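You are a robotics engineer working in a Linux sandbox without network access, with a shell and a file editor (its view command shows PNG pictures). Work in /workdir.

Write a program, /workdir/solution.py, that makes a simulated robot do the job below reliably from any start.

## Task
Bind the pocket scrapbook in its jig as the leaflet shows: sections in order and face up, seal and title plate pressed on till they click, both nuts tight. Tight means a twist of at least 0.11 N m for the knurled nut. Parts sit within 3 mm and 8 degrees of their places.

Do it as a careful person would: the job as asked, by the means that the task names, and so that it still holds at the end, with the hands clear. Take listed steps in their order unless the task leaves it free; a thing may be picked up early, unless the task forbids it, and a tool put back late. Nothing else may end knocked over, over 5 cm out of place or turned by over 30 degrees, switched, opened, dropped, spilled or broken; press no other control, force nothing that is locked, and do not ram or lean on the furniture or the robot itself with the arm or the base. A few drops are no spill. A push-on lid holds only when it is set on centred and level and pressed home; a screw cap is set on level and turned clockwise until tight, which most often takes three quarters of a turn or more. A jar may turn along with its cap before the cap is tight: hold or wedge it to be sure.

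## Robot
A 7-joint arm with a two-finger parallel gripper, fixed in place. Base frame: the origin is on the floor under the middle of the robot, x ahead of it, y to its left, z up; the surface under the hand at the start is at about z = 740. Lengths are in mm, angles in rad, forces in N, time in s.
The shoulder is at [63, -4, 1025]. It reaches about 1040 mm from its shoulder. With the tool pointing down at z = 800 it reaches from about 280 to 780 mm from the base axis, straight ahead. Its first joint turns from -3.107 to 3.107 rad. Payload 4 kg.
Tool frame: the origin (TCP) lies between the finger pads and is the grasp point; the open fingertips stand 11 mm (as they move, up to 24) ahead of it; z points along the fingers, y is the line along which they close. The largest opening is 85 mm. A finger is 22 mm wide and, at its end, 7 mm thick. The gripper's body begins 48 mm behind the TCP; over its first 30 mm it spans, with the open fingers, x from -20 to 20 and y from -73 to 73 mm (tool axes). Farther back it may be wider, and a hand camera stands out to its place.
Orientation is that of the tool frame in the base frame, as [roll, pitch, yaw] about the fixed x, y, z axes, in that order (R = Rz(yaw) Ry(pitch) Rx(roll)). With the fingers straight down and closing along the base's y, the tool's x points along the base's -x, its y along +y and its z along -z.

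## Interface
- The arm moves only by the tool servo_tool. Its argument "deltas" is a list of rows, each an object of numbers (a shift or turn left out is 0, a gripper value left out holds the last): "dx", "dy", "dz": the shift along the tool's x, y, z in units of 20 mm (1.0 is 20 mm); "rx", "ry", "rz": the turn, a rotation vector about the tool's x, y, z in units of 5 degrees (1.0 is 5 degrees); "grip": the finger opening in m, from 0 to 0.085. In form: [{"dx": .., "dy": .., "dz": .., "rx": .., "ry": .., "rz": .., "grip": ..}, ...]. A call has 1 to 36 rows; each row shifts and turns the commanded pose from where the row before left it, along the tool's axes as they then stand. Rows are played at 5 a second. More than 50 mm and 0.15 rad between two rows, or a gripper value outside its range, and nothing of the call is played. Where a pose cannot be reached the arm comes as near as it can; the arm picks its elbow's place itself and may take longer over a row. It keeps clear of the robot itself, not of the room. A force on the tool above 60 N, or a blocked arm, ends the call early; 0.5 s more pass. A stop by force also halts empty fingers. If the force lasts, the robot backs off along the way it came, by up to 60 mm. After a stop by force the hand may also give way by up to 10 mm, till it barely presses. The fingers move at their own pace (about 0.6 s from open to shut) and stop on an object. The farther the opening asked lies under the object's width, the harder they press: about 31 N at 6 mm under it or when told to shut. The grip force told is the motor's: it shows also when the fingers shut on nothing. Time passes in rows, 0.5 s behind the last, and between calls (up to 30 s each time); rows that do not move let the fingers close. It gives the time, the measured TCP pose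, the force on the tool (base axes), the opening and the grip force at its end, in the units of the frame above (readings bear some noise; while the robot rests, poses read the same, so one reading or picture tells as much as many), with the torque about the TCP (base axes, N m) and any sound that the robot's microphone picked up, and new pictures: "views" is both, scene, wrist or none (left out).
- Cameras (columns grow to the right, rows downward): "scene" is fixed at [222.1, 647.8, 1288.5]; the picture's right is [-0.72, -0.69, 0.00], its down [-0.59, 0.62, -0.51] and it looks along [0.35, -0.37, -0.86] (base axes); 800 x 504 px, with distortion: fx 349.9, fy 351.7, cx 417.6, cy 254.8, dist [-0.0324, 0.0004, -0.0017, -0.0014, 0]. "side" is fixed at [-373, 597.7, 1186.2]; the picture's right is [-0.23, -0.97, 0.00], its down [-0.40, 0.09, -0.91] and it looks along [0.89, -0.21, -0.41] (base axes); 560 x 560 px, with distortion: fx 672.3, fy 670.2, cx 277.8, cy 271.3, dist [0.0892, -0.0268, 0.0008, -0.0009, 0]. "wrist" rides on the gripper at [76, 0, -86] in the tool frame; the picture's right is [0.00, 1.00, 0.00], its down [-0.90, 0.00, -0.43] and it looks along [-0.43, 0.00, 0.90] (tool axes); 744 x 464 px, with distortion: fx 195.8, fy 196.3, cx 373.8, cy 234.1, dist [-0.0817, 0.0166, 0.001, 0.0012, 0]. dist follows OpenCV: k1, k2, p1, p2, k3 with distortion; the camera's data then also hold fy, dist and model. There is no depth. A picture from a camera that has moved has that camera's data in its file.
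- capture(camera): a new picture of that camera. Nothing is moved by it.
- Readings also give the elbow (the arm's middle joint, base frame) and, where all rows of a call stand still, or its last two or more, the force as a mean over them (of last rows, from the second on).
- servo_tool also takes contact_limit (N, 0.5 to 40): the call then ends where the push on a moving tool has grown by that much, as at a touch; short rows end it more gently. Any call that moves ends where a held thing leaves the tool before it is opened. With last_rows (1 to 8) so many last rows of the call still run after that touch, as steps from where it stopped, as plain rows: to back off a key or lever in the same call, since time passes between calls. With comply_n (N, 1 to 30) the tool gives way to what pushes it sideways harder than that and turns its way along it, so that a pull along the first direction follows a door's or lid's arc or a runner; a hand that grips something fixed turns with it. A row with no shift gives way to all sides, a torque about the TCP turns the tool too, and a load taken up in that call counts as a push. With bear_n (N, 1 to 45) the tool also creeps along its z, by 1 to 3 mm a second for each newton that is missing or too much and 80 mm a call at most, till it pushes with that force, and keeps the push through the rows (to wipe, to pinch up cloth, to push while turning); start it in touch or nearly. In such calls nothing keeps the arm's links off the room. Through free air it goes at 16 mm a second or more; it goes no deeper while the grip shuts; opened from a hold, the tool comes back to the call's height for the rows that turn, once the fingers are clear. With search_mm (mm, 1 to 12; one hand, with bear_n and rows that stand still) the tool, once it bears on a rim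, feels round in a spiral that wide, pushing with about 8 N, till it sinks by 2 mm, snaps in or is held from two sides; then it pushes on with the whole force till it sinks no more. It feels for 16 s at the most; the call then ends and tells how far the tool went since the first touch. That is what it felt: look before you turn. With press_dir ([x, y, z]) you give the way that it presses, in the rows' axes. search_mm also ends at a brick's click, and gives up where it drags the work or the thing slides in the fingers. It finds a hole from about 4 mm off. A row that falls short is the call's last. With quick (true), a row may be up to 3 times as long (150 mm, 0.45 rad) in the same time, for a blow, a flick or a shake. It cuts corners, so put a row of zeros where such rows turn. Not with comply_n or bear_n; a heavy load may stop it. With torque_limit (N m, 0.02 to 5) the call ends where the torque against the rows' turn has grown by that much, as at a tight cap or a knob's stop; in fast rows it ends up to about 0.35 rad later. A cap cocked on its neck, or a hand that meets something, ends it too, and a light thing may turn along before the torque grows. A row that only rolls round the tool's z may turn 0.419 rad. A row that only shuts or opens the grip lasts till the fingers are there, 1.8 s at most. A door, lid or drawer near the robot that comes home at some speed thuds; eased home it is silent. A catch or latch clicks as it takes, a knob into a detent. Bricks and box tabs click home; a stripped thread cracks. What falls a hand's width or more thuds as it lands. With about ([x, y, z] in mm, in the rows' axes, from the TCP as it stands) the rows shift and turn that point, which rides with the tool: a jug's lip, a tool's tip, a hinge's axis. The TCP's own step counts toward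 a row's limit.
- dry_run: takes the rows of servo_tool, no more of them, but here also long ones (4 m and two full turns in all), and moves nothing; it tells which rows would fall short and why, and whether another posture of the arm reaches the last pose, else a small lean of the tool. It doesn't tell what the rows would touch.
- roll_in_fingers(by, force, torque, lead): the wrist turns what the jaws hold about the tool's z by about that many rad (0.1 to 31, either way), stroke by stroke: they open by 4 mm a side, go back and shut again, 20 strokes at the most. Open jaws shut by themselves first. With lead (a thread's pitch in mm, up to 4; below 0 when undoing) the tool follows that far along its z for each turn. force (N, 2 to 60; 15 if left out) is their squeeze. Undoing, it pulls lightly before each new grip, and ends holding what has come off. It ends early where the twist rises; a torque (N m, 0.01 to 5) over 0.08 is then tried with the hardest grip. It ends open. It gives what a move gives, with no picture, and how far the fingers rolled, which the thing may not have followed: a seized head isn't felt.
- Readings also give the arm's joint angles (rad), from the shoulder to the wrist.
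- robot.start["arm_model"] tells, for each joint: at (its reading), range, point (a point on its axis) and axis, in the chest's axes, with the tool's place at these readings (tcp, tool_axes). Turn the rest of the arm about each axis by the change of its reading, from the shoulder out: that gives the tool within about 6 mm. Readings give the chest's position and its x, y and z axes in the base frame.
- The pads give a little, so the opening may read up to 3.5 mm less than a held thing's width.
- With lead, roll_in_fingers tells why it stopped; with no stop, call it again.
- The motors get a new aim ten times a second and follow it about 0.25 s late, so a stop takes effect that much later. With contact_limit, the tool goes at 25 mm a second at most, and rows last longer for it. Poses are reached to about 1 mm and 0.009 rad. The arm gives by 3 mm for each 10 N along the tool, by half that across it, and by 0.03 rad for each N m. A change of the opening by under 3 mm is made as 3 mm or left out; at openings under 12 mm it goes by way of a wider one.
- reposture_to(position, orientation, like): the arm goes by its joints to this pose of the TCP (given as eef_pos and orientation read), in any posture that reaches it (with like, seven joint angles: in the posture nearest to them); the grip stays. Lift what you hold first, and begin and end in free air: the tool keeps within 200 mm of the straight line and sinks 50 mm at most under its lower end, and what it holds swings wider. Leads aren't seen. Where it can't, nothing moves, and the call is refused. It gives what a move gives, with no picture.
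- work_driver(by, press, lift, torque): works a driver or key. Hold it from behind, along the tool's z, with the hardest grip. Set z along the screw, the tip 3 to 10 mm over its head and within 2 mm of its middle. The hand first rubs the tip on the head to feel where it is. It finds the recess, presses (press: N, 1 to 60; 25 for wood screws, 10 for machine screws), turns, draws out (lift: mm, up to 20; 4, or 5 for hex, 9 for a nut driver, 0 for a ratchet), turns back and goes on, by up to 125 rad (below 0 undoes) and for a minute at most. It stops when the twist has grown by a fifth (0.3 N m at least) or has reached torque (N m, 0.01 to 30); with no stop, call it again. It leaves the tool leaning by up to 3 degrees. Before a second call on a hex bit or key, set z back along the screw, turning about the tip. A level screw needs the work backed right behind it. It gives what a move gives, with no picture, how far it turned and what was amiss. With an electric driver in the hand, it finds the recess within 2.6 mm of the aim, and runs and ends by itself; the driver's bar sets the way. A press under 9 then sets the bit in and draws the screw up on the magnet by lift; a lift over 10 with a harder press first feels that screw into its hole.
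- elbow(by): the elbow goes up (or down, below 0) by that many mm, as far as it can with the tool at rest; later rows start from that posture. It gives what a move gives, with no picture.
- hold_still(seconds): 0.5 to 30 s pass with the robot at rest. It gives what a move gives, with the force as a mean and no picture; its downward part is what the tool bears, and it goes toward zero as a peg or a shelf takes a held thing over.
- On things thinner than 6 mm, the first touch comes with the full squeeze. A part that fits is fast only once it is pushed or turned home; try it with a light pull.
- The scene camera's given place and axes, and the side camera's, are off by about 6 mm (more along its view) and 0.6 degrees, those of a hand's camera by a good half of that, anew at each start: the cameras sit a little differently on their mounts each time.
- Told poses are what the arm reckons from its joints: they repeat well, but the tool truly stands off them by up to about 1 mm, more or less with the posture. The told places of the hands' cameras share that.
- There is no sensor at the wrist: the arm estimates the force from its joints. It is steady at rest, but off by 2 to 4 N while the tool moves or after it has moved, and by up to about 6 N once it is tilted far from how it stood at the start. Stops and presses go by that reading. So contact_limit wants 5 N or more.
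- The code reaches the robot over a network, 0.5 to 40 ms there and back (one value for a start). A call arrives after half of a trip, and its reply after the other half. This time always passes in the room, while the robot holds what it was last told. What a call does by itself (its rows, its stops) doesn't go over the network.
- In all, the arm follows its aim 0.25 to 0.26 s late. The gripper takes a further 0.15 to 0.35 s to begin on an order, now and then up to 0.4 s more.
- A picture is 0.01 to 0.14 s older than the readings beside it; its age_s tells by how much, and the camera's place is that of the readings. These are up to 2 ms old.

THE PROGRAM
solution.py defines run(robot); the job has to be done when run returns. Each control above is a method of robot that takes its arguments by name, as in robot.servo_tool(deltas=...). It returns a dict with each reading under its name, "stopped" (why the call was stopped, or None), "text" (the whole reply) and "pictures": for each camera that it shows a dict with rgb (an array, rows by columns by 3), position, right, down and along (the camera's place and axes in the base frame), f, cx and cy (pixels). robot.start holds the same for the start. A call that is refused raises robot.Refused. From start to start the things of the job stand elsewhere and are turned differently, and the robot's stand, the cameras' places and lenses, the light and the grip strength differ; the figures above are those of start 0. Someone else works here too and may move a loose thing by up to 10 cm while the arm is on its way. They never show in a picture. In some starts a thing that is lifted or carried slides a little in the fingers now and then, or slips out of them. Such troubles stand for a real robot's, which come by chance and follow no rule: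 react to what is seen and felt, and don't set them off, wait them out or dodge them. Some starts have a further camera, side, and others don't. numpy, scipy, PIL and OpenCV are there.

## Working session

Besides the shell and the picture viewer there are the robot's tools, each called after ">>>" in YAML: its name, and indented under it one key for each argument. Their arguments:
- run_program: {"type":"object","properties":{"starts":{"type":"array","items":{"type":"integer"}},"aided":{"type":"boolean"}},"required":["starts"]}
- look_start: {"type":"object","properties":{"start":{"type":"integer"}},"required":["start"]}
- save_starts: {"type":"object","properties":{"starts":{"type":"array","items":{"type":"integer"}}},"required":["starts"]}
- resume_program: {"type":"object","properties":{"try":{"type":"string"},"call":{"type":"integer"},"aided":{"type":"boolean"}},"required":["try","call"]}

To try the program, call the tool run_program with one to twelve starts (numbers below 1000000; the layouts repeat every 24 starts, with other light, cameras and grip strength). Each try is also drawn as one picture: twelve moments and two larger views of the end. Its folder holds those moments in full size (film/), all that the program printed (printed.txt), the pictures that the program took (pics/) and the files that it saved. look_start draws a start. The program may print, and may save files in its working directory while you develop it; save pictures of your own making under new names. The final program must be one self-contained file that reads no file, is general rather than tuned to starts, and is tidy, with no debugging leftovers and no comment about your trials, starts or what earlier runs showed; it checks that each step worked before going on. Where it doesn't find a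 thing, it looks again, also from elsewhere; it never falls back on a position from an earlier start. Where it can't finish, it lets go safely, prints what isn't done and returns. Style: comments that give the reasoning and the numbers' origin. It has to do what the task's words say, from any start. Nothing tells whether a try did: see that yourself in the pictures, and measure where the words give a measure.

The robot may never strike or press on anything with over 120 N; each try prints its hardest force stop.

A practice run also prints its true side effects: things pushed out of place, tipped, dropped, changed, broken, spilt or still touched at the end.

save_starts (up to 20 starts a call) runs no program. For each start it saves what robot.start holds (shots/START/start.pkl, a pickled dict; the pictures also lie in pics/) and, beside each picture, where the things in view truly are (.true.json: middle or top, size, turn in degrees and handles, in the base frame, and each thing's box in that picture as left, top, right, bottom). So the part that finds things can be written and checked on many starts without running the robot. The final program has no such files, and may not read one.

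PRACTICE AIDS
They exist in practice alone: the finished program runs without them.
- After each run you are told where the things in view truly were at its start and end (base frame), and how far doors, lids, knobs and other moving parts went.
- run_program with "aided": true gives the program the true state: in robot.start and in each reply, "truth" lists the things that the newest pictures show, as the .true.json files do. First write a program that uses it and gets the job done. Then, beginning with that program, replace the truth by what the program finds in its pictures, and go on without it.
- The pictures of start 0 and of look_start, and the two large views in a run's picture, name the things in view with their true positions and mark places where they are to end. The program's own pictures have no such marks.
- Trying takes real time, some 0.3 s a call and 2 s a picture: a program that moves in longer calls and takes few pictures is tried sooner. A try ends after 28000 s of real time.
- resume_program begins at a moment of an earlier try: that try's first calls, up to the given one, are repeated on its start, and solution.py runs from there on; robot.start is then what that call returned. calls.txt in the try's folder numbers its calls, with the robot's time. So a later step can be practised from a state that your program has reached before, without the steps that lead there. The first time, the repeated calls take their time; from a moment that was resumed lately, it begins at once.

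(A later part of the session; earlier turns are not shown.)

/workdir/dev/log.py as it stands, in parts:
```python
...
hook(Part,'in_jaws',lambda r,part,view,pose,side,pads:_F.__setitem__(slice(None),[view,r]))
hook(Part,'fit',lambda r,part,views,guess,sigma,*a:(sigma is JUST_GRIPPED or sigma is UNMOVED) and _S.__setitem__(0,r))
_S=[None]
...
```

```bash
cd /workdir; cat src/30_parts.py
```

```text
# ---------------------------------------------------------------- the parts
# Sizes are measured on the kit. Each part's frame lies in the middle of its top face: x runs across the book,
# away from the spine, and y along the spine, toward the book's head.

TABLE, RACK_FLOOR, TRAY, RAILS, JIG_TOP = 740.0, 743.0, 746.0, 751.0, 758.0
POSTS = np.array([(-19.0, 35.0, 0.0), (-19.0, -35.0, 0.0)])
POST_HEIGHT = 63.0  # over the back cover's underside; the last 4 mm are a cone
BRACKET_HEIGHT = 4.8

JIG_PLATE = rectangle((50, 75), z=-0.8, piece=15)  # its rounded edge shows a little under the top
BRACKET = ((28.6, 54.7), (14.7, 54.7), (14.7, 62.7), (36.6, 62.7), (36.6, 36.7), (28.6, 36.7))
JIG_BRACKETS = joined(polygon([(sx * x, sy * y) for x, y in BRACKET], z=BRACKET_HEIGHT, sign=1)
                      for sx in (-1, 1) for sy in (-1, 1))

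# Spreads for a fit (x, y, z in mm; roll, pitch, yaw in rad).
LYING = (4, 4, 4, 0.03, 0.03, 0.1)  # from one picture, which tells little of a tilt
ASKEW = (4, 4, 8, 0.12, 0.12, 0.1)
FLAT = (2, 2, 0.3, 0.002, 0.002, 0.1)  # on a surface of known height
JUST_GRIPPED = (1, 1, 0.5, 0.015, 0.015, 0.03)
UNMOVED = (0.4, 0.4, 0.3, 0.003, 0.003, 0.005)
SWINGS = (-0.14, -0.07, 0.07, 0.14)  # rad; each step moves a board's end by what a nearby search takes in
NEARBY = (3, 2, 1.5)  # pixels; a search so short doesn't stray onto the edges of things beneath


def jig_shape(eye):
    return JIG_BRACKETS.silhouette(eye, BRACKET_HEIGHT) + JIG_PLATE.upper_rim(eye)


def posts_shape(eye, low, high):
    return joined(rod(eye, post, low, high, 2.4, piece=5) for post in POSTS)


def holes(x):
    return joined(circle((x, y, 0), 2.9, 4, weight=1.5) for y in POSTS[:, 1])


def either_way(*values):
    return (0, *(sign * value for value in values for sign in (1, -1)))


def best(fits):
    return max(fits, key=lambda fit: fit.quality)


def hole_contrast(view, pose, x, y):
    """A hole's colour against the face round it, as a logarithm."""
    hole, face = (view.colours(pose, circle((x, y, 0), radius, 2)) for radius in (1.0, 5.3))
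    return np.log(hole.mean(0) / np.median(face, 0))


def brassiness(face, beyond, spared):
    """From 0 to 1. Brass has much less blue in it than the wood or table beyond, of which so many percent are spared."""
    blue, round_about = np.percentile(face[:, 2] / face[:, 0], 40), np.percentile(beyond[:, 2] / beyond[:, 0], spared)
    return ramp(blue / round_about, 0.95, 0.7) * ramp(np.median(face[:, 1] / face[:, 0]), 0.4, 0.55)


class Part:
    """A kind of loose part: how it is seen and how it is held."""

    name = ""
    half, thick = (0.0, 0.0), 0.0
    place = (0.0, 0.0)  # in the book's frame
    flat = None  # its outline from above
    step = 1.3  # mm a pixel when a picture is searched for it; about what the hand camera gives from 250 mm
    yaws = half_turn(3)  # 1.5 degrees off moves a board's corner by one such pixel
    flips = (0.0,)  # turns that the flat outline doesn't tell apart but the full shape does
    twins = (0.0,)  # turns that pictures from afar don't tell apart
    spins = (0.0,)  # turns that make no difference to the part at all
    least = 0.5  # the quality from which a fit is believed
    upset = ()  # its form when it has fallen the wrong way up
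    lean = None  # of such a form: the turn (about the jaws' length, about their line) from which it falls back
    most_tilt = 0.45  # rad; what the racks or the jig can prop it up by
    tipping_rolls = (0.2, 0.4, 0.6, 0.9)  # rad; a fit finds its way from half the step between them
    rests = ((RAILS, 2.0), (RACK_FLOOR, 1.5), (TABLE, 2.0))  # usual heights, and from how near each is taken as true
    sides = (math.pi / 2, -math.pi / 2)  # where the hand camera may point, in the part's frame
    grip_at = (0.0, 0.0)
    width = 0.0  # between the jaws
    slack = 7.0  # between each open jaw and the part
    tips = -4.5  # the fingertips' height over the part's underside, where there is room for that
    stands = 0.0  # what stands up from its top face
    shifts = (0.0,)  # of the grip along the jaws
    rolls = (0.0,)  # degrees by which the jaws may stand askew to the part's sides
    most_level_roll = 4.0  # for a part that lies level; one finger then stands 4 mm lower on a board than the other
    most_pitch, most_roll = 6.0, 2.0  # degrees that the hand may lean when it sets the part in the book
    most_shift = 12.0  # the gripper's links are 40 mm wide, and have to go between the posts

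    @property
    def small(self):
        """One picture tells neither the distance nor the tilt of a small part."""
        return max(self.half) < 20

    @property
    def spacing(self):
        """Sightings nearer together than this are of the same thing."""
        return max(min(self.half), 6.0)

    def shape(self, eye):
        return self.flat.upper_rim(eye)

    def shapes(self):
        return [self.shape]

    def tint(self, view):
        return view

    def likeness(self, view, pose):
        """From 0 to 1: whether the colours at this pose are the part's. Edges alone fit many things."""
        return 1.0

    def fit(self, views, guess, sigma, reaches=(5, 3, 2, 1.5)):
        tinted = [self.tint(view) for view in views]
        fit = max((Fit(tinted, shape, guess, sigma, reaches) for shape in self.shapes()), key=lambda fit: fit.support)
        outlined = fit.support * min(1.0, fit.shown / 0.8)
        fit.quality = outlined * max(self.likeness(view, fit.pose) for view in views)
        fit.edges_alone = outlined - 0.2
        return fit

    def match(self, views, guess):
        return best(self.fit(views, guess.spun(flip), FLAT if self.small else LYING) for flip in self.flips)

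    def hinged(self, pose):
        """Poses that keep one edge where pose has it, and swing the opposite one up or down."""
        for axis, angles in ((0, self.tipping_rolls), (1, (0.15, 0.3, 0.45))):
            for way, angle in itertools.product((-1, 1), either_way(*angles)[1:]):
                edge = way * self.half[axis] * heading(axis * math.pi / 2)
                yield pose @ swing(edge, angle * heading((1 - axis) * math.pi / 2))

    def aslant(self, views, pose):
        """The best fit of a part that leans on something, from a level pose that has caught some of its edges."""
        return best(self.fit(views, guess.spun(flip), ASKEW) for guess in self.hinged(pose) for flip in self.flips)

    def distinct(self, fits, eye):
        """The best fit in each direction from the eye, best first."""
        kept = []
        for fit in sorted(fits, key=lambda fit: -fit.quality):
            if all(level_gap(fit.pose.along_sight(eye, k.pose.p[2]).p, k.pose.p) > self.spacing for k in kept):
                kept.append(fit)
        return kept

    def sightings(self, view, centre, half, rests, known, fallen):
        """Fits of this part in a square of the picture. rests are heights it may lie on, known are earlier poses."""
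        fits = [self.fit([view], pose, FLAT if self.small else LYING) for pose in known]
        for fit in fits:  # glare or shade may hide the colours by which it was known before
            fit.quality = max(fit.quality, fit.edges_alone)
        for rest in rests:
            plan = Plan(self.tint(view), at_height(centre, rest + self.thick), half, self.step)
            guesses = plan.matches(self.flat, self.yaws, 0.3, self.spacing)
            fits += [self.match([view], guess) for guess in guesses]
        if fallen and not self.small:
            doubtful = [fit for fit in self.distinct(fits, view.camera.p) if fit.quality < 0.75]
            nearest = sorted(doubtful, key=lambda fit: level_gap(fit.pose.p, centre) / 300 - fit.quality)
            fits += [self.aslant([view], fit.pose) for fit in nearest[:4]]
        return [fit for fit in fits if fit.quality > self.least + 0.25 * fit.pose.tilt]  # a free tilt fits more things

    def nearest(self, pose, other):
        """Of the poses that look the same as pose, the one turned most like other."""
        return min((pose.spun(turned) for turned in self.twins), key=lambda p: abs(wrap(p.yaw - other.yaw)))

    def centred(self, view, pose):
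        return pose

    def resting(self, pose):
        """The height of its top, if it lies about flat on one of its usual rests."""
        flat = pose.tilt < np.interp(sum(self.half), (40, 80), (0.1, 0.04))  # the smaller, the less sure its tilt
        tops = [rest + self.thick for rest, within in self.rests if flat and abs(pose.p[2] - self.thick - rest) < within]
        return tops[0] if tops else None

    def locate(self, views, guess):
        """The full pose from two pictures, the first from about straight above."""
        tilts = [0.12 if reach > 20 else 0.03 for reach in self.half[::-1]]  # a short side shows no tilt
        sigma, eye = (4, 4, 4, *tilts, 0.1), views[0].camera.p
        if self.small:
            above = self.centred(views[0], self.fit(views[:1], guess, FLAT).pose)
            heights = np.arange(max(above.p[2] - 14, TABLE + self.thick), above.p[2] + 15)
            z = max(heights, key=lambda z: self.fit(views[1:], above.along_sight(eye, z), UNMOVED, (1.5,)).quality)
            fit = self.fit(views, above.along_sight(eye, z), sigma, (2, 1.5))
            z = self.resting(fit.pose) or max(fit.pose.p[2], TABLE + self.thick)
            fit.pose = Pose.level(above.along_sight(eye, z).p, fit.pose.yaw)
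            return fit
        guesses = [guess.along_sight(eye, guess.p[2] + rise) for rise in (-3, 0, 3)]
        fit = best([self.fit(views, guess, sigma, (7, 5, 3, 2, 1.5))] + [self.fit(views, g, sigma, NEARBY) for g in guesses])
        if fit.quality < 0.6:
            fit = best([fit, self.aslant(views, guess)])
        if self.resting(fit.pose):
            flat = fit.pose.along_sight(eye, self.resting(fit.pose))
            fit = self.fit(views, Pose.level(flat.p, flat.yaw), FLAT, NEARBY)
        return fit

    def firmest(self, views, pose, shifts, sigma):
        return max((self.fit(views, pose @ shift, sigma, NEARBY) for shift in shifts), key=lambda fit: fit.support)

    def slips(self, side, pads):
        """How it may move in jaws that hold it at pads: down, along them, or round the line between them."""
        along, across = heading(side), heading(side + math.pi / 2)
        slips = [Pose(mm * UP) for mm in (0, -3, -6, 3)]
        if self.small:
            return slips
        return slips + [Pose(mm * along) for mm in (-8, -4, 4, 8)] + [swing(pads, a * across) for a in SWINGS]

    def in_jaws(self, view, pose, side, pads):
        """The fit of a part that was held at pose, but may have moved in the jaws."""
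        along = np.abs(heading(side)[:2])
        sigma = (0.3, 0.3, 1.5, 0.005, 0.005, 0.02) if self.small else (*(1 + 2 * along), 1, *(0.05 - 0.035 * along), 0.03)
        return self.firmest([view], pose, self.slips(side, pads), sigma)

    def on_book(self, views, seat):
        """The fit of a board at its seat or stuck above it; if it isn't there, that of the board beneath."""
        rises = (0, -self.thick, *range(4, round(JIG_TOP + POST_HEIGHT - seat.p[2]) + 6, 4))
        return self.firmest(views, seat, [Pose(rise * UP) for rise in rises], (1, 1, 1.5, 0.04, 0.06, 0.02))

    def corners(self):
        x, y = self.half
        return box_corners((-x, x), (-y, y), (0, -self.thick))

    def underside(self, inset=0.0):
        xs, ys = (np.linspace(inset - reach, reach - inset, math.ceil(reach / 2) + 1) for reach in self.half)
        return box_corners(xs, ys, (-self.thick,))


class Section(Part):
    half, thick, width = (27.0, 53.0), 4.4, 54.0
    flat = rectangle(half)
    flips = (0.0, math.pi)
    shifts = either_way(12, 24, 35, 45)
    rolls = either_way(2, 4, 8, 13, 19)

    def __init__(self, name):
        self.name = name

    def shape(self, eye):
        return self.flat.upper_rim(eye) + holes(POSTS[0, 0])

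    def likeness(self, view, pose):
        """A busy print can pass for holes, so the margin between the holes must also be plain."""
        rgb, seen, _ = view.plan(pose @ Pose((POSTS[0, 0], 0, 0)), (5, 26), 1.0)
        grey = np.log(np.maximum(rgb.mean(-1), 0) + 40)
        busy = np.abs(cv2.GaussianBlur(grey, (0, 0), 0.8) - cv2.GaussianBlur(grey, (0, 0), 3))
        pierced = max(np.abs(hole_contrast(view, pose, x, y)).max() for x, y, _ in POSTS)
        return ramp(busy[seen].mean() if seen.any() else 0.05, 0.2, 0.0) * ramp(pierced, -0.15, 0.25)


class FrontCover(Section):
    half, thick, width = (28.0, 54.0), 3.0, 56.0
    flat = rectangle(half)
    paper = polygon([(27.3, -53.1), (27.3, 53.1), (-9.5, 53.1), (-9.5, -53.1)], sign=-1)  # pale, on a dark board
    spine = polygon([(-9.5, -54), (-9.5, 54), (-28, 54), (-28, -54)])

    def shape(self, eye):
        return self.paper + self.spine.only(self.spine.out[:, 0, 0] < 0.5).upper_rim(eye) + holes(POSTS[0, 0])


class BackCover(Part):
    """It is taken by both posts: they stand clear of whatever the cover lies on or against."""

    name = "back cover"
    half, thick = (28.0, 54.0), 3.0
    paper = rectangle((24, 50), sign=-1)  # pale, inside a dark border
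    border = rectangle((27.9, 53.8), sign=1, weight=0.5)
    flat = paper + border
    flips = (0.0, math.pi)
    sides = (0.0, math.pi)
    grip_at, width, slack, tips = (POSTS[0, 0], 0.0), 74.8, 5.1, 28.0
    stands = POST_HEIGHT - thick
    rolls = either_way(2)
    most_pitch = 30.0  # the posts keep the fingers well clear of the jig

    def board(self, eye):
        return self.paper + self.border.silhouette(eye, self.thick)

    def shape(self, eye):
        return self.board(eye) + posts_shape(eye, 2, 55)

    def likeness(self, view, pose):
        border, paper = (view.colours(pose, rectangle(half)).mean(-1) for half in ((26, 52), (20, 46)))
        return ramp(np.percentile(border, 70) / np.median(paper), 0.8, 0.6)

    def slips(self, side, pads):
        """Either round post may also slide along its pad by itself."""
        return super().slips(side, pads) + [swing(post, angle * UP) for post in POSTS for angle in SWINGS]

    def match(self, views, guess):
        # A tilt swings the posts far out of place, so the board alone gives it first.
        guess = Fit(views, self.board, guess, ASKEW, (7, 5, 3, 2)).pose
        return best(self.fit(views, guess.spun(flip), LYING, (8, 5, 3, 2, 1.5)) for flip in self.flips)


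class Strip(Part):
    name, place = "brass strip", (POSTS[0, 0], 0.0)
    half, thick, width, slack = (8.0, 51.0), 3.0, 16.0, 4.5
    rests = ((RAILS, 4.0), (RACK_FLOOR, 1.5), (TABLE, 2.0))  # its stand is as high as the rails
    flat = rectangle(half) + holes(0)
    twins = spins = (0.0, math.pi)
    tipping_rolls = ()
    shifts = either_way(12, 24, 40)
    rolls = either_way(4, 8, 12, 20, 30)
    most_level_roll, most_pitch, most_roll = 12.0, 10.0, 4.0  # it is narrow, so both fingers still reach it

    def shape(self, eye):
        return rectangle(self.half).upper_rim(eye) + holes(0)

    def likeness(self, view, pose):
        face = view.colours(pose, rectangle((4, 27)))
        brassy = ramp(np.percentile(face[:, 2] / face[:, 0], 30), 1.2, 0.6)
        return brassy * ramp(max(hole_contrast(view, pose, 0, y).mean() for y in POSTS[:, 1]), 0.0, -0.5)


class Emblem(Part):
    """What is pressed into a frame on the front cover. The jaws close along the spine, clear of the posts."""

    step = 0.9
    rests = ((RAILS, 6.0), (RACK_FLOOR, 1.5), (TABLE, 2.0))  # their stands are as high as the rails
    sides = (0.0, math.pi)
    slack = 5.0
    tips = 0.5  # the fingers land on the frame, which stands 1.5 mm proud, when the emblem has just entered it
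    most_pitch = 0.0


class Plate(Emblem):
    name, place = "title plate", (9.5, 24.0)
    half, thick, width = (15.0, 9.0), 5.0, 18.0
    label = rectangle((12.8, 6.9), sign=-1, piece=4, trim=1)
    flat = label
    yaws = half_turn(6)
    twins = (0.0, math.pi)

    def shape(self, eye):
        return self.label + rectangle(self.half, piece=5, weight=0.3).upper_rim(eye)

    def shapes(self):
        """In full glare the label and the rim burn out into one white patch."""
        return [self.shape, lambda eye: rectangle(self.half, piece=4, trim=1, sign=-1)]

    def centred(self, view, pose):
        """Glare on the rim passes for an end of the label, so the ends of the lettering decide."""
        grey = np.log(np.maximum(view.plan(pose, (18, 5), 0.25)[0].mean(-1), 0) + 10)
        across, along = np.abs(np.arange(-5, 5.1, 0.25)), np.abs(np.arange(-13, 13.1, 0.25))
        ink = np.abs(grey[across > 3.7].mean(0) - grey[across <= 2].mean(0))
        scores = np.correlate(np.minimum(ink, np.median(ink[32:-32])), np.select([along > 11.1, along > 8], [-1.6, 1.0]))
        return pose @ Pose(((scores.argmax() - len(scores) // 2) * 0.25 - 0.3, 0, 0))  # it stands 0.3 mm to the right

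    def reading(self, view, pose):
        """How well the picture matches its word: over 0.4 if it is the plate, and some 0.25 less if turned round."""
        word = cv2.putText(np.zeros((80, 400), np.float32), "TRAVELS", (10, 60), cv2.FONT_HERSHEY_SIMPLEX, 2, 1.0, 3)
        word = word[word.any(1)][::-1, slice(*np.flatnonzero(word.any(0))[[0, -1]])]
        word = np.pad(cv2.resize(word, (86, 17), interpolation=cv2.INTER_AREA), 2)  # 21.5 by 4.25 mm
        ink = -np.log(np.maximum(view.plan(pose, (15, 5), 0.25)[0].mean(-1), 0) + 10)
        strokes = [cv2.GaussianBlur(picture, (0, 0), 1.8) - cv2.GaussianBlur(picture, (0, 0), 5) for picture in (ink, word)]
        return cv2.matchTemplate(*strokes, cv2.TM_CCOEFF_NORMED).max()

    def locate(self, views, guess):
        fit = super().locate(views, guess)
        reading, turned = max((np.mean([self.reading(view, fit.pose.spun(t)) for view in views]), t) for t in self.twins)
        fit.pose = fit.pose.spun(turned)
        if reading < 0.3:
            fit.quality = fit.edges_alone = 0.0
        return fit

    def likeness(self, view, pose):
        """A white label with dark lettering, in a brass rim that has much less blue in it."""
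        paper, rim = (view.colours(pose, rectangle(half)) for half in ((11, 5), (14.2, 8.2)))
        lettering = view.colours(pose, line((-9, 0, 0), (9, 0, 0), UP, piece=4))
        whiter = np.median(paper[:, 2] / paper[:, 0]) - np.median(rim[:, 2] / rim[:, 0])
        burnt_out = ramp(np.percentile(rim[:, 1], 60), 220, 250)
        return max(ramp(whiter, 0.0, 0.1), burnt_out) * ramp(lettering.mean() / np.median(paper.mean(-1)), 1.05, 0.9)


class Seal(Emblem):
    name, place = "seal", (9.5, -24.0)
    half, thick, width = (14.0, 14.0), 7.0, 28.0
    # The wax's radius every 10 degrees, with the bee upright. Its lobes tell how the seal is turned.
    radii = (13.4, 13.3, 13.1, 12.9, 12.8, 12.8, 12.8, 12.7, 12.6, 12.5, 12.5, 12.7, 13.0, 13.2, 13.1, 12.8, 12.3, 12.0,
             12.0, 12.7, 13.6, 13.6, 12.9, 12.7, 12.7, 12.8, 12.8, 12.9, 12.9, 12.8, 12.5, 12.2, 12.0, 12.2, 12.6, 13.0)
    # From afar, blur takes half a millimetre off it.
    wax = polygon([(r - 0.5) * heading(k * math.pi / 18) for k, r in enumerate(radii)], z=-1.5, trim=0, sign=1)
    flat = circle((0, 0, 0), 12.2)
    yaws = (0.0,)
    least = 0.42  # little else is so red

    def shape(self, eye):
        return self.wax.silhouette(eye, 1.0)

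    def match(self, views, guess):
        return best(self.fit(views, guess.spun(angle), FLAT, NEARBY) for angle in 2 * half_turn(15))

    def nearest(self, pose, other):
        """From afar the lobes are too faint to correct the turn that was known."""
        return Pose(pose.p, other.R)

    def locate(self, views, guess):
        fit = super().locate(views, self.match(views[:1], guess).pose)
        fit.pose = self.nearest(fit.pose, guess)
        return fit

    def close_up(self, view, guess):
        """Its pose from a picture that is taken 60 mm over it and shows the lobes, to about 2 degrees."""
        angles, reaches = 2 * half_turn(1), np.arange(9.5, 15, 0.05)
        ways, pose = np.array([heading(angle) for angle in angles]), guess
        for _ in range(4):
            colours = view.sample(view.project(pose(ways[:, None] * reaches[:, None] - 1.5 * UP)))[0] + 2
            share = np.clip(colours @ (0, 1.25, -0.25) / colours[..., 0], 0.35, 0.85)  # as in tint, for a brighter frame
            share = cv2.GaussianBlur(share, (0, 0), sigmaX=4, sigmaY=1)
            found = reaches[np.gradient(share, axis=1).argmax(1)]
            pose = pose @ Pose(2 * found @ ways / len(ways))
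        lobes = np.interp(angles, angles[::5], self.radii - np.mean(self.radii), period=2 * math.pi)
        misfits = [np.minimum(np.abs(np.roll(lobes, k) + np.median(found) - found), 0.5).mean() for k in range(len(angles))]
        # A turn far from the guess has to fit clearly better.
        return pose.spun(angles[np.argmin(misfits + 0.03 * (np.abs(wrap(angles)) > 0.3))])

    def likeness(self, view, pose):
        red, green, _ = view.colours(pose, circle((0, 0, 0), 9, 4)).T
        return ramp(np.percentile((red - green) / (red + 30), 20), 0.15, 0.35)

    def tint(self, view):
        """Red shows dark and all else pale. Brass in shade is nearly as red as the wax, but has less blue in it."""
        share = (view.rgb @ (0, 1.5, -0.5) + 2) / (view.rgb[..., 0] + 2)
        return view.recoloured(np.repeat(20 + 600 * np.clip(share[..., None] - 0.3, 0, 0.3), 3, -1))


class Nut(Part):
    name = "nut"
    half, thick, width = (8.0, 8.0), 10.5, 16.0
    bore = circle((0, 0, 0), 2.6, 4, sign=1, weight=1.5)
    flat = circle((0, 0, 0), 8) + bore
    step = 0.9
    yaws = (0.0,)
    sides = spins = np.radians(np.arange(0, 360, 15))
    tips = 1.5
    most_pitch = 0.0

    def shape(self, eye):
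        return circle((0, 0, 0), 8, 10).upper_rim(eye) + self.bore

    def likeness(self, view, pose):
        """A smooth face round a dark bore, and another colour beyond it on most sides."""
        face, beyond = (np.log(view.colours(pose, circle((0, 0, 0), radius, 4))) for radius in (5.3, 10.5))
        rough = np.abs(face - (np.roll(face, 1, 0) + np.roll(face, -1, 0)) / 2).mean()  # a gleam changes smoothly
        apart = np.percentile(np.abs(beyond - np.median(face, 0)).max(-1), 30)
        return ramp(hole_contrast(view, pose, 0, 0).mean(), -0.1, -0.4) * ramp(rough, 0.14, 0.07) * ramp(apart, 0, 0.15)


class TippedNut(Part):
    """A nut that has fallen on its side; x runs along its bore."""

    name = "tipped nut"
    half, thick, width = (5.25, 8.0), 15.4, 16.0
    flat = rectangle(half, piece=4, trim=1)
    step = 0.9
    yaws = half_turn(10)
    twins = spins = sides = (0.0, math.pi)
    tips = 2.0
    lean = (0.0, 1.05)  # it stays up to 0.58

    def shape(self, eye):
        middle, bore = -self.thick / 2 * UP, heading(0) * self.half[0]
        sight = unit((eye - middle) * (0, 1, 1))
        across = np.cross(heading(0), sight)
        outlines = [line(middle + 8 * out - 0.8 * bore, middle + 8 * out + 0.8 * bore, out, 4) for out in (across, -across)]
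        for end in (bore, -bore):  # of the end that faces the eye, the lower half makes the outline
            rim = [middle + end + 8 * (math.cos(a) * across + math.sin(a) * sight * np.sign((end - eye) @ end))
                   for a in np.linspace(0.4, math.pi - 0.4, 4)]
            outlines += [line(a, b, unit(end)) for a, b in zip(rim, rim[1:])]
        return joined(outlines)

    def likeness(self, view, pose):
        return brassiness(view.colours(pose, rectangle((3, 5), z=-2, trim=0)),
                          view.colours(pose, rectangle((11, 13), z=-8, trim=0)), 25)


class StripOnEdge(Part):
    """The strip when it stands on a long edge, most likely leaning on something."""

    name = "brass strip on its edge"
    half, thick, width, slack = (1.5, 51.0), 16.0, 3.0, 6.0
    flat = rectangle((4, 51))  # seen from aside, it covers more than its own width
    twins = spins = (0.0, math.pi)
    least = 0.38
    most_tilt, tipping_rolls, rests = 0.9, (), ()
    tips = 9.0
    shifts, rolls, most_level_roll = Strip.shifts, Strip.rolls, Strip.most_level_roll
    lean = (0.45, 0.0)  # it stays up to 0.19

    def shape(self, eye):
        return rectangle(self.half, sign=1).silhouette(eye, self.thick)

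    def tint(self, view):
        """Brass shows dark, and the rails of the racks vanish."""
        share = (view.rgb[..., 2:] + 8) / (view.rgb[..., :1] + 8)
        return view.recoloured(np.repeat(300 * np.clip(share, 0.1, 0.7), 3, -1))

    def fit(self, views, guess, sigma, reaches=(5, 3, 2, 1.5)):
        return super().fit(views, guess, (*sigma[:4], 8 * sigma[4], sigma[5]), reaches)

    def match(self, views, guess):
        return best(self.fit(views, guess @ Pose((aside, 0, 0), turn((0, roll, 0))), LYING)
                    for aside, roll in itertools.product(either_way(8), either_way(0.5)))

    def likeness(self, view, pose):
        """It is known by the face that is turned to the eye; from above, neither is in sight."""
        way = np.sign(pose.local(view.camera.p)[0])
        face = pose @ Pose((way * self.half[0], 0, -self.thick / 2), turn((0, way * math.pi / 2, 0)))
        return max(STRIP.likeness(view, face), 0.35)


class FaceDown(Part):
    """An emblem that shows its plain brass back."""

    step = 0.9
    slack, tips = Emblem.slack, Emblem.tips
    least = 0.55
    lean = (0.0, 2.04)  # on its edge it stays up to 1.8

    def __init__(self, emblem, outline, spins):
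        self.name, self.half, self.thick, self.width = f"overturned {emblem.name}", emblem.half, emblem.thick, emblem.width
        self.outline, self.flat, self.yaws = outline, outline(0), emblem.yaws
        self.twins = self.spins = self.sides = spins

    def likeness(self, view, pose):
        """Brass that ends on all sides, unlike the strip, and has no bore, unlike a nut."""
        rgb = cv2.GaussianBlur(view.plan(pose, np.multiply(self.half, 0.7), 1.0)[0].clip(0) + 8, (0, 0), 0.7)
        grey = np.log(rgb.mean(-1))
        rough = np.abs(grey - cv2.GaussianBlur(grey, (0, 0), 2)).max()
        return brassiness(rgb.reshape(-1, 3), view.colours(pose, self.outline(3)), 6) * ramp(rough, 0.3, 0.15)


BACK, STRIP, PLATE, SEAL, NUT = BackCover(), Strip(), Plate(), Seal(), Nut()
STRIP.upset, NUT.upset = (StripOnEdge(),), (TippedNut(),)
PLATE.upset = (FaceDown(PLATE, lambda margin: rectangle(np.add(PLATE.half, margin), piece=4, trim=1), PLATE.twins),)
SEAL.upset = (FaceDown(SEAL, lambda margin: circle((0, 0, 0), SEAL.half[0] + margin, 16), NUT.spins),)
# In the leaflet's order.
BOARDS = [Section(name + " section") for name in (
    "road map", "marbled", "ledger", "bus ticket", "postage", "music", "blue patterned", "moth", "dictionary",
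    "shell")] + [FrontCover("front cover")]
```

```bash
cd /workdir; cat src/20_arm.py; head -30 runs/036_start223/log.txt | cut -c1-200; cat dev/t61.py | head -40
```

```text
# ---------------------------------------------------------------- the arm

ROW_MM, ROW_RAD = 20.0, math.radians(5)  # servo_tool's units
MOST_ROWS = 36
SHOULDER = np.array([60.0, 0.0, 1025.0])
WRIST_TO_TCP = 309.5  # from the arm's model, as is the 735 mm of upper arm and forearm together
CAMERA_ON_HAND = np.array([76.0, 0.0, -86.0])
REACH = 720.0  # shoulder to wrist, with the elbow still a little bent
MOST_WRIST_ROLL = math.radians(150)  # the last joint ends at 175 degrees
TOUCH = 6.0  # N; the force reading errs by up to 4 N while the arm moves
HELD_BACK = 2.5  # mm; a free arm ends within half of this of its aim


class Setback(Exception):
    """A step went wrong in a way that another try may mend."""


class Missing(Setback):
    """A part is nowhere to be seen."""


def downward(angle):
    """Tool axes with the fingers straight down and the camera's side (tool x) at this angle."""
    return np.c_[heading(angle), np.cross(-UP, heading(angle)), -UP]


def stance(pose):
    """A tool pose's roll against the direction away from the shoulder, and its lean in its own axes."""
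    axis = np.cross(-UP, pose.R[:, 2])
    lean = unit(axis) * math.atan2(np.linalg.norm(axis), -pose.R[2, 2])
    upright = turn(-lean) @ pose.R
    return wrap(bearing(upright[:, 0]) - bearing(pose.p - SHOULDER)), lean @ upright


def in_reach(tool):
    wrist = tool((0, 0, -WRIST_TO_TCP))
    return (np.linalg.norm(wrist - SHOULDER) <= REACH and level_gap(wrist, SHOULDER) > 230
            and abs(stance(tool)[0]) < MOST_WRIST_ROLL - 0.3 * tool.tilt)


def drawn_in(tool):
    """The same pose, shifted level toward the shoulder as far as it takes to reach it."""
    wrist = tool((0, 0, -WRIST_TO_TCP)) - SHOULDER
    excess = math.hypot(*wrist[:2]) - math.sqrt((REACH + 5) ** 2 - wrist[2] ** 2)
    return tool.shifted(-max(excess, 0.0) * unit(at_height(wrist, 0)))


def between(a, b, step):
    """Poses along the straight line from a to b. The hand rolls the way round that the last joint allows."""
    (roll_a, lean_a), (roll_b, lean_b) = stance(a), stance(b)
    first = roll_a + bearing(a.p - SHOULDER)
    roll = roll_b - roll_a + wrap(bearing(b.p - SHOULDER) - bearing(a.p - SHOULDER))
    swing = abs(roll) + np.linalg.norm(lean_b - lean_a)
    count = max(1, math.ceil(max(np.linalg.norm(b.p - a.p) / step, swing / 0.13)))  # a row turns 0.15 rad at most
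    return [Pose(a.p + s * (b.p - a.p), downward(first + s * roll) @ turn(lean_a + s * (lean_b - lean_a)))
            for s in np.arange(1, count + 1) / count]


class Arm:
    """The controls in terms of poses. aim is the commanded pose, from which the next rows count."""

    def __init__(self, robot):
        self.robot = robot
        self.mount = np.zeros(6)
        self.clicked = False
        self.read(robot.start)
        self.aim = self.pose

    def read(self, reply):
        self.reply = reply
        self.pose = Pose(reply["eef_pos"], Rotation.from_euler("xyz", reply["orientation"]).as_matrix())
        self.opening, self.stopped = reply["opening"], reply.get("stopped") or ""
        self.strained = "out of reach" in reply.get("text", "")
        sounds = "".join(line for line in reply.get("text", "").splitlines() if line.startswith("heard"))
        self.clicked |= "snap" in sounds or "click" in sounds

    def rows(self, poses):
        rows = []
        for before, after in zip([self.aim] + poses, poses):
            step = np.r_[before.local(after.p) / ROW_MM, turn_vector(before.R.T @ after.R) / ROW_RAD]
            rows.append(dict(zip(("dx", "dy", "dz", "rx", "ry", "rz"), map(float, step))))
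        return rows

    def play(self, poses, grip=None, **options):
        """Runs one row a pose. True if it ended at a touch that it was told to feel for."""
        far = not options and max(np.linalg.norm(pose.p - self.aim.p) for pose in poses) > 60
        count = 6 if far and max(pose.tilt for pose in poses) > 0.15 else MOST_ROWS
        for first in range(0, len(poses), count):
            if far:
                self.raise_elbow()
            part = poses[first:first + count]
            rows = self.rows(part)
            if grip is not None:
                rows[0]["grip"] = float(np.clip(grip, 0, 85)) / 1000
            self.read(self.robot.servo_tool(deltas=rows, **options))
            self.aim = self.commanded([self.aim] + part, options)
            if self.stopped and options and "left the tool" not in self.stopped:
                return True
            if self.stopped or (self.strained and not alike(self.pose, part[-1], 5, 0.05)):
                raise Setback(self.stopped or "the arm can't get there")
        return False

    def swivel(self):
        """The angle by which the elbow stands aside from its highest place."""
        axis = unit(self.pose((0, 0, -WRIST_TO_TCP)) - SHOULDER)
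        aside, elbow = unit(np.cross(UP, axis)), self.reply["elbow"] - SHOULDER
        return math.atan2(elbow @ aside, elbow @ np.cross(axis, aside))

    def raise_elbow(self):
        """The elbow drifts aside when the hand leans at long reach, and then the wrist's joints run out."""
        for _ in range(4):
            if abs(self.swivel()) > 0.35:  # what MOST_WRIST_ROLL leaves to spare
                self.read(self.robot.elbow(by=100))

    def straighten(self):
        """Goes into the plain posture, high over the table with the elbow up and the wrist unrolled."""
        away = bearing(self.pose.p - SHOULDER)
        place = SHOULDER + min(level_gap(self.pose.p, SHOULDER), 500) * heading(away) - 40 * UP
        with contextlib.suppress(self.robot.Refused):
            self.read(self.robot.reposture_to(position=place.tolist(), orientation=[math.pi, 0.0, away],
                                              like=[away, 0.3, 0.0, 1.5, 0.0, 1.3, 0.0]))
            self.aim = self.pose

    def commanded(self, poses, options):
        """Where the robot counts on from after a call along these poses."""
        if "row's line" in self.stopped:
            path = [pose for a, b in zip(poses, poses[1:]) for pose in between(a, b, 0.2)]
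            return min(path, key=lambda pose: np.linalg.norm(pose.p - self.pose.p))
        last, gap = poses[-1], np.linalg.norm(poses[-1].p - self.pose.p)
        if "contact_limit" in options and gap > HELD_BACK and not (self.stopped or self.strained):
            return last
        if self.stopped or "bear_n" in options or gap > 5:
            return self.pose
        # The readings scatter about the commanded pose; leaning toward them keeps small errors from adding up.
        return last.nudged(0.4 * np.r_[self.pose.p - last.p, turn_vector(self.pose.R @ last.R.T)])

    def move(self, *goals, step=35.0, **options):
        """Goes through the goals, step mm a row, and rests for a row so that a picture shows the last pose."""
        poses = [self.aim]
        for goal in goals:
            poses += map(drawn_in, between(poses[-1], goal, step))
        return self.play(poses[1:] + poses[-1:], **options)

    def feel(self, goal, step=3.0):
        """Goes slowly up or down to the goal; True if something was met. In the last 5 mm that only holds it back."""
        return self.move(goal, step=step, contact_limit=TOUCH) or abs(self.pose.p[2] - goal.p[2]) > HELD_BACK

    def rise(self, by, step=20.0):
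        self.move(self.aim.shifted(by * UP), step=step)

    def settle(self, goal, within=0.4):
        """The joints stick and come to rest up to 1 mm off, elsewhere after each new approach of 3 mm or more."""
        for _ in range(6):
            self.move(goal.shifted(3 * UP), goal)
            twist = abs(turn_vector(self.pose.R @ goal.R.T)[2])
            if level_gap(self.pose.p, goal.p) + 20 * twist < within:
                break

    def grip(self, opening):
        self.play([self.aim], grip=opening)

    def bear(self, force, **options):
        self.play([self.aim] * 4, bear_n=force, **options)

    def wipe(self, way, force):
        """Slides the fingertips this way over what they touch, pressing down on it."""
        self.play(between(self.aim, self.aim.shifted(way), 4.0), bear_n=force, press_dir=list(-self.aim.R[2]))

    def roll(self, **options):
        self.read(self.robot.roll_in_fingers(**options))
        self.aim = self.pose

    def look(self):
        picture = self.robot.capture(camera="wrist")["pictures"]["wrist"]
        return View(picture, self.mount, self.pose, self.opening)
[614 c442 v0] == thread brass strip cpu 1
[620 c446 v2]   bookfit 2 [-0.08  0.43] 0.8 sup 0.72 shown 0.97
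[622 c448 v3]   note brass strip [('(162.9,25.1,771.1 y86.5 t1.2)', 0.64)]
[622 c448 v3]   note brass strip on its edge []
[644 c450 v4]   note brass strip []
[646 c452 v5]   note brass strip []
[652 c456 v6]   note brass strip []
[652 c456 v6]   note brass strip on its edge []
[672 c458 v7]   note brass strip []
[672 c458 v7]   note brass strip on its edge []
[692 c460 v8]   note brass strip []
[692 c460 v8]   note brass strip on its edge []
[721 c462 v9]   note brass strip [('(59.4,9.3,819.9 y0.7 t1.9)', 0.53)]
[721 c462 v9]   note brass strip on its edge [('(54.7,20.1,833.5 y0.4 t2.2)', 0.43)]
[746 c464 v10]   note brass strip []
[749 c466 v11]   note brass strip on its edge []
[752 c468 v12]   note brass strip []
[760 c470 v13]   note brass strip on its edge []
[768 c472 v14]   note brass strip []
[768 c472 v14]   note brass strip on its edge []
[796 c474 v15]   note brass strip [('(39.6,-3.1,775.5 y173.5 t1.0)', 0.54)]
[796 c474 v15]   note brass strip on its edge [('(35.3,-1.7,776.2 y179.4 t0.9)', 0.67), ('(39.7,-12.7,789.4 y179.9 t3.8)', 0.67), ('(39.2,5.7,789.2 y179.8 t4.4)', 0.65), ('(51.6,-3.5,800.9 y-0.0 t0.9)
[796 c474 v15]   elbow -0.43
[828 c480 v16]   note brass strip []
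[831 c482 v17]   note brass strip on its edge [('(23.8,110.2,777.2 y89.7 t24.5)', 0.51)]
[834 c484 v18]   note brass strip on its edge []
[838 c486 v19]   note brass strip on its edge []
[842 c488 v20]   note brass strip on its edge []
[849 c491 v20]   elbow 0.41
[852 c494 v21]   note brass strip on its edge []
from t41 import *
def pick(run,n): return [f for f in views(run) if f'/v{n:03d}' in f][0]
def pics(run,ns,cols=3,scale=0.6,crop=None):
    ims=[]
    for n in ns:
        r,n=(run,n) if isinstance(n,int) else n
        im=cv2.imread(pick(r,n)+'.png')
        if crop: im=im[crop[1]:crop[3],crop[0]:crop[2]]
        im=cv2.resize(im,None,fx=scale,fy=scale,interpolation=cv2.INTER_CUBIC); cv2.putText(im,str(n),(5,18),0,0.6,(0,0,255),2); ims.append(im)
    while len(ims)%cols: ims.append(0*ims[0])
    cv2.imwrite('/workdir/view/a.png',np.vstack([np.hstack(ims[k:k+cols]) for k in range(0,len(ims),cols)]))
if __name__=='__main__':
    pics(sys.argv[1],[int(a) for a in sys.argv[2].split(',')],int(sys.argv[3]) if len(sys.argv)>3 else 3,float(sys.argv[4]) if len(sys.argv)>4 else .6,[int(a) for a in sys.argv[5].split(',')] if len(sys.argv)>5 else None)
```

```bash
cd /workdir; sed -i "s/(sigma is JUST_GRIPPED or sigma is UNMOVED) and _S/(tuple(sigma[:4]) in (JUST_GRIPPED[:4],UNMOVED[:4])) and _S/" dev/log.py; cd dev; python t61.py 036_start223 16,17,24,25,38,39,40,41,44 3 0.7
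```

```text
(no output)
```

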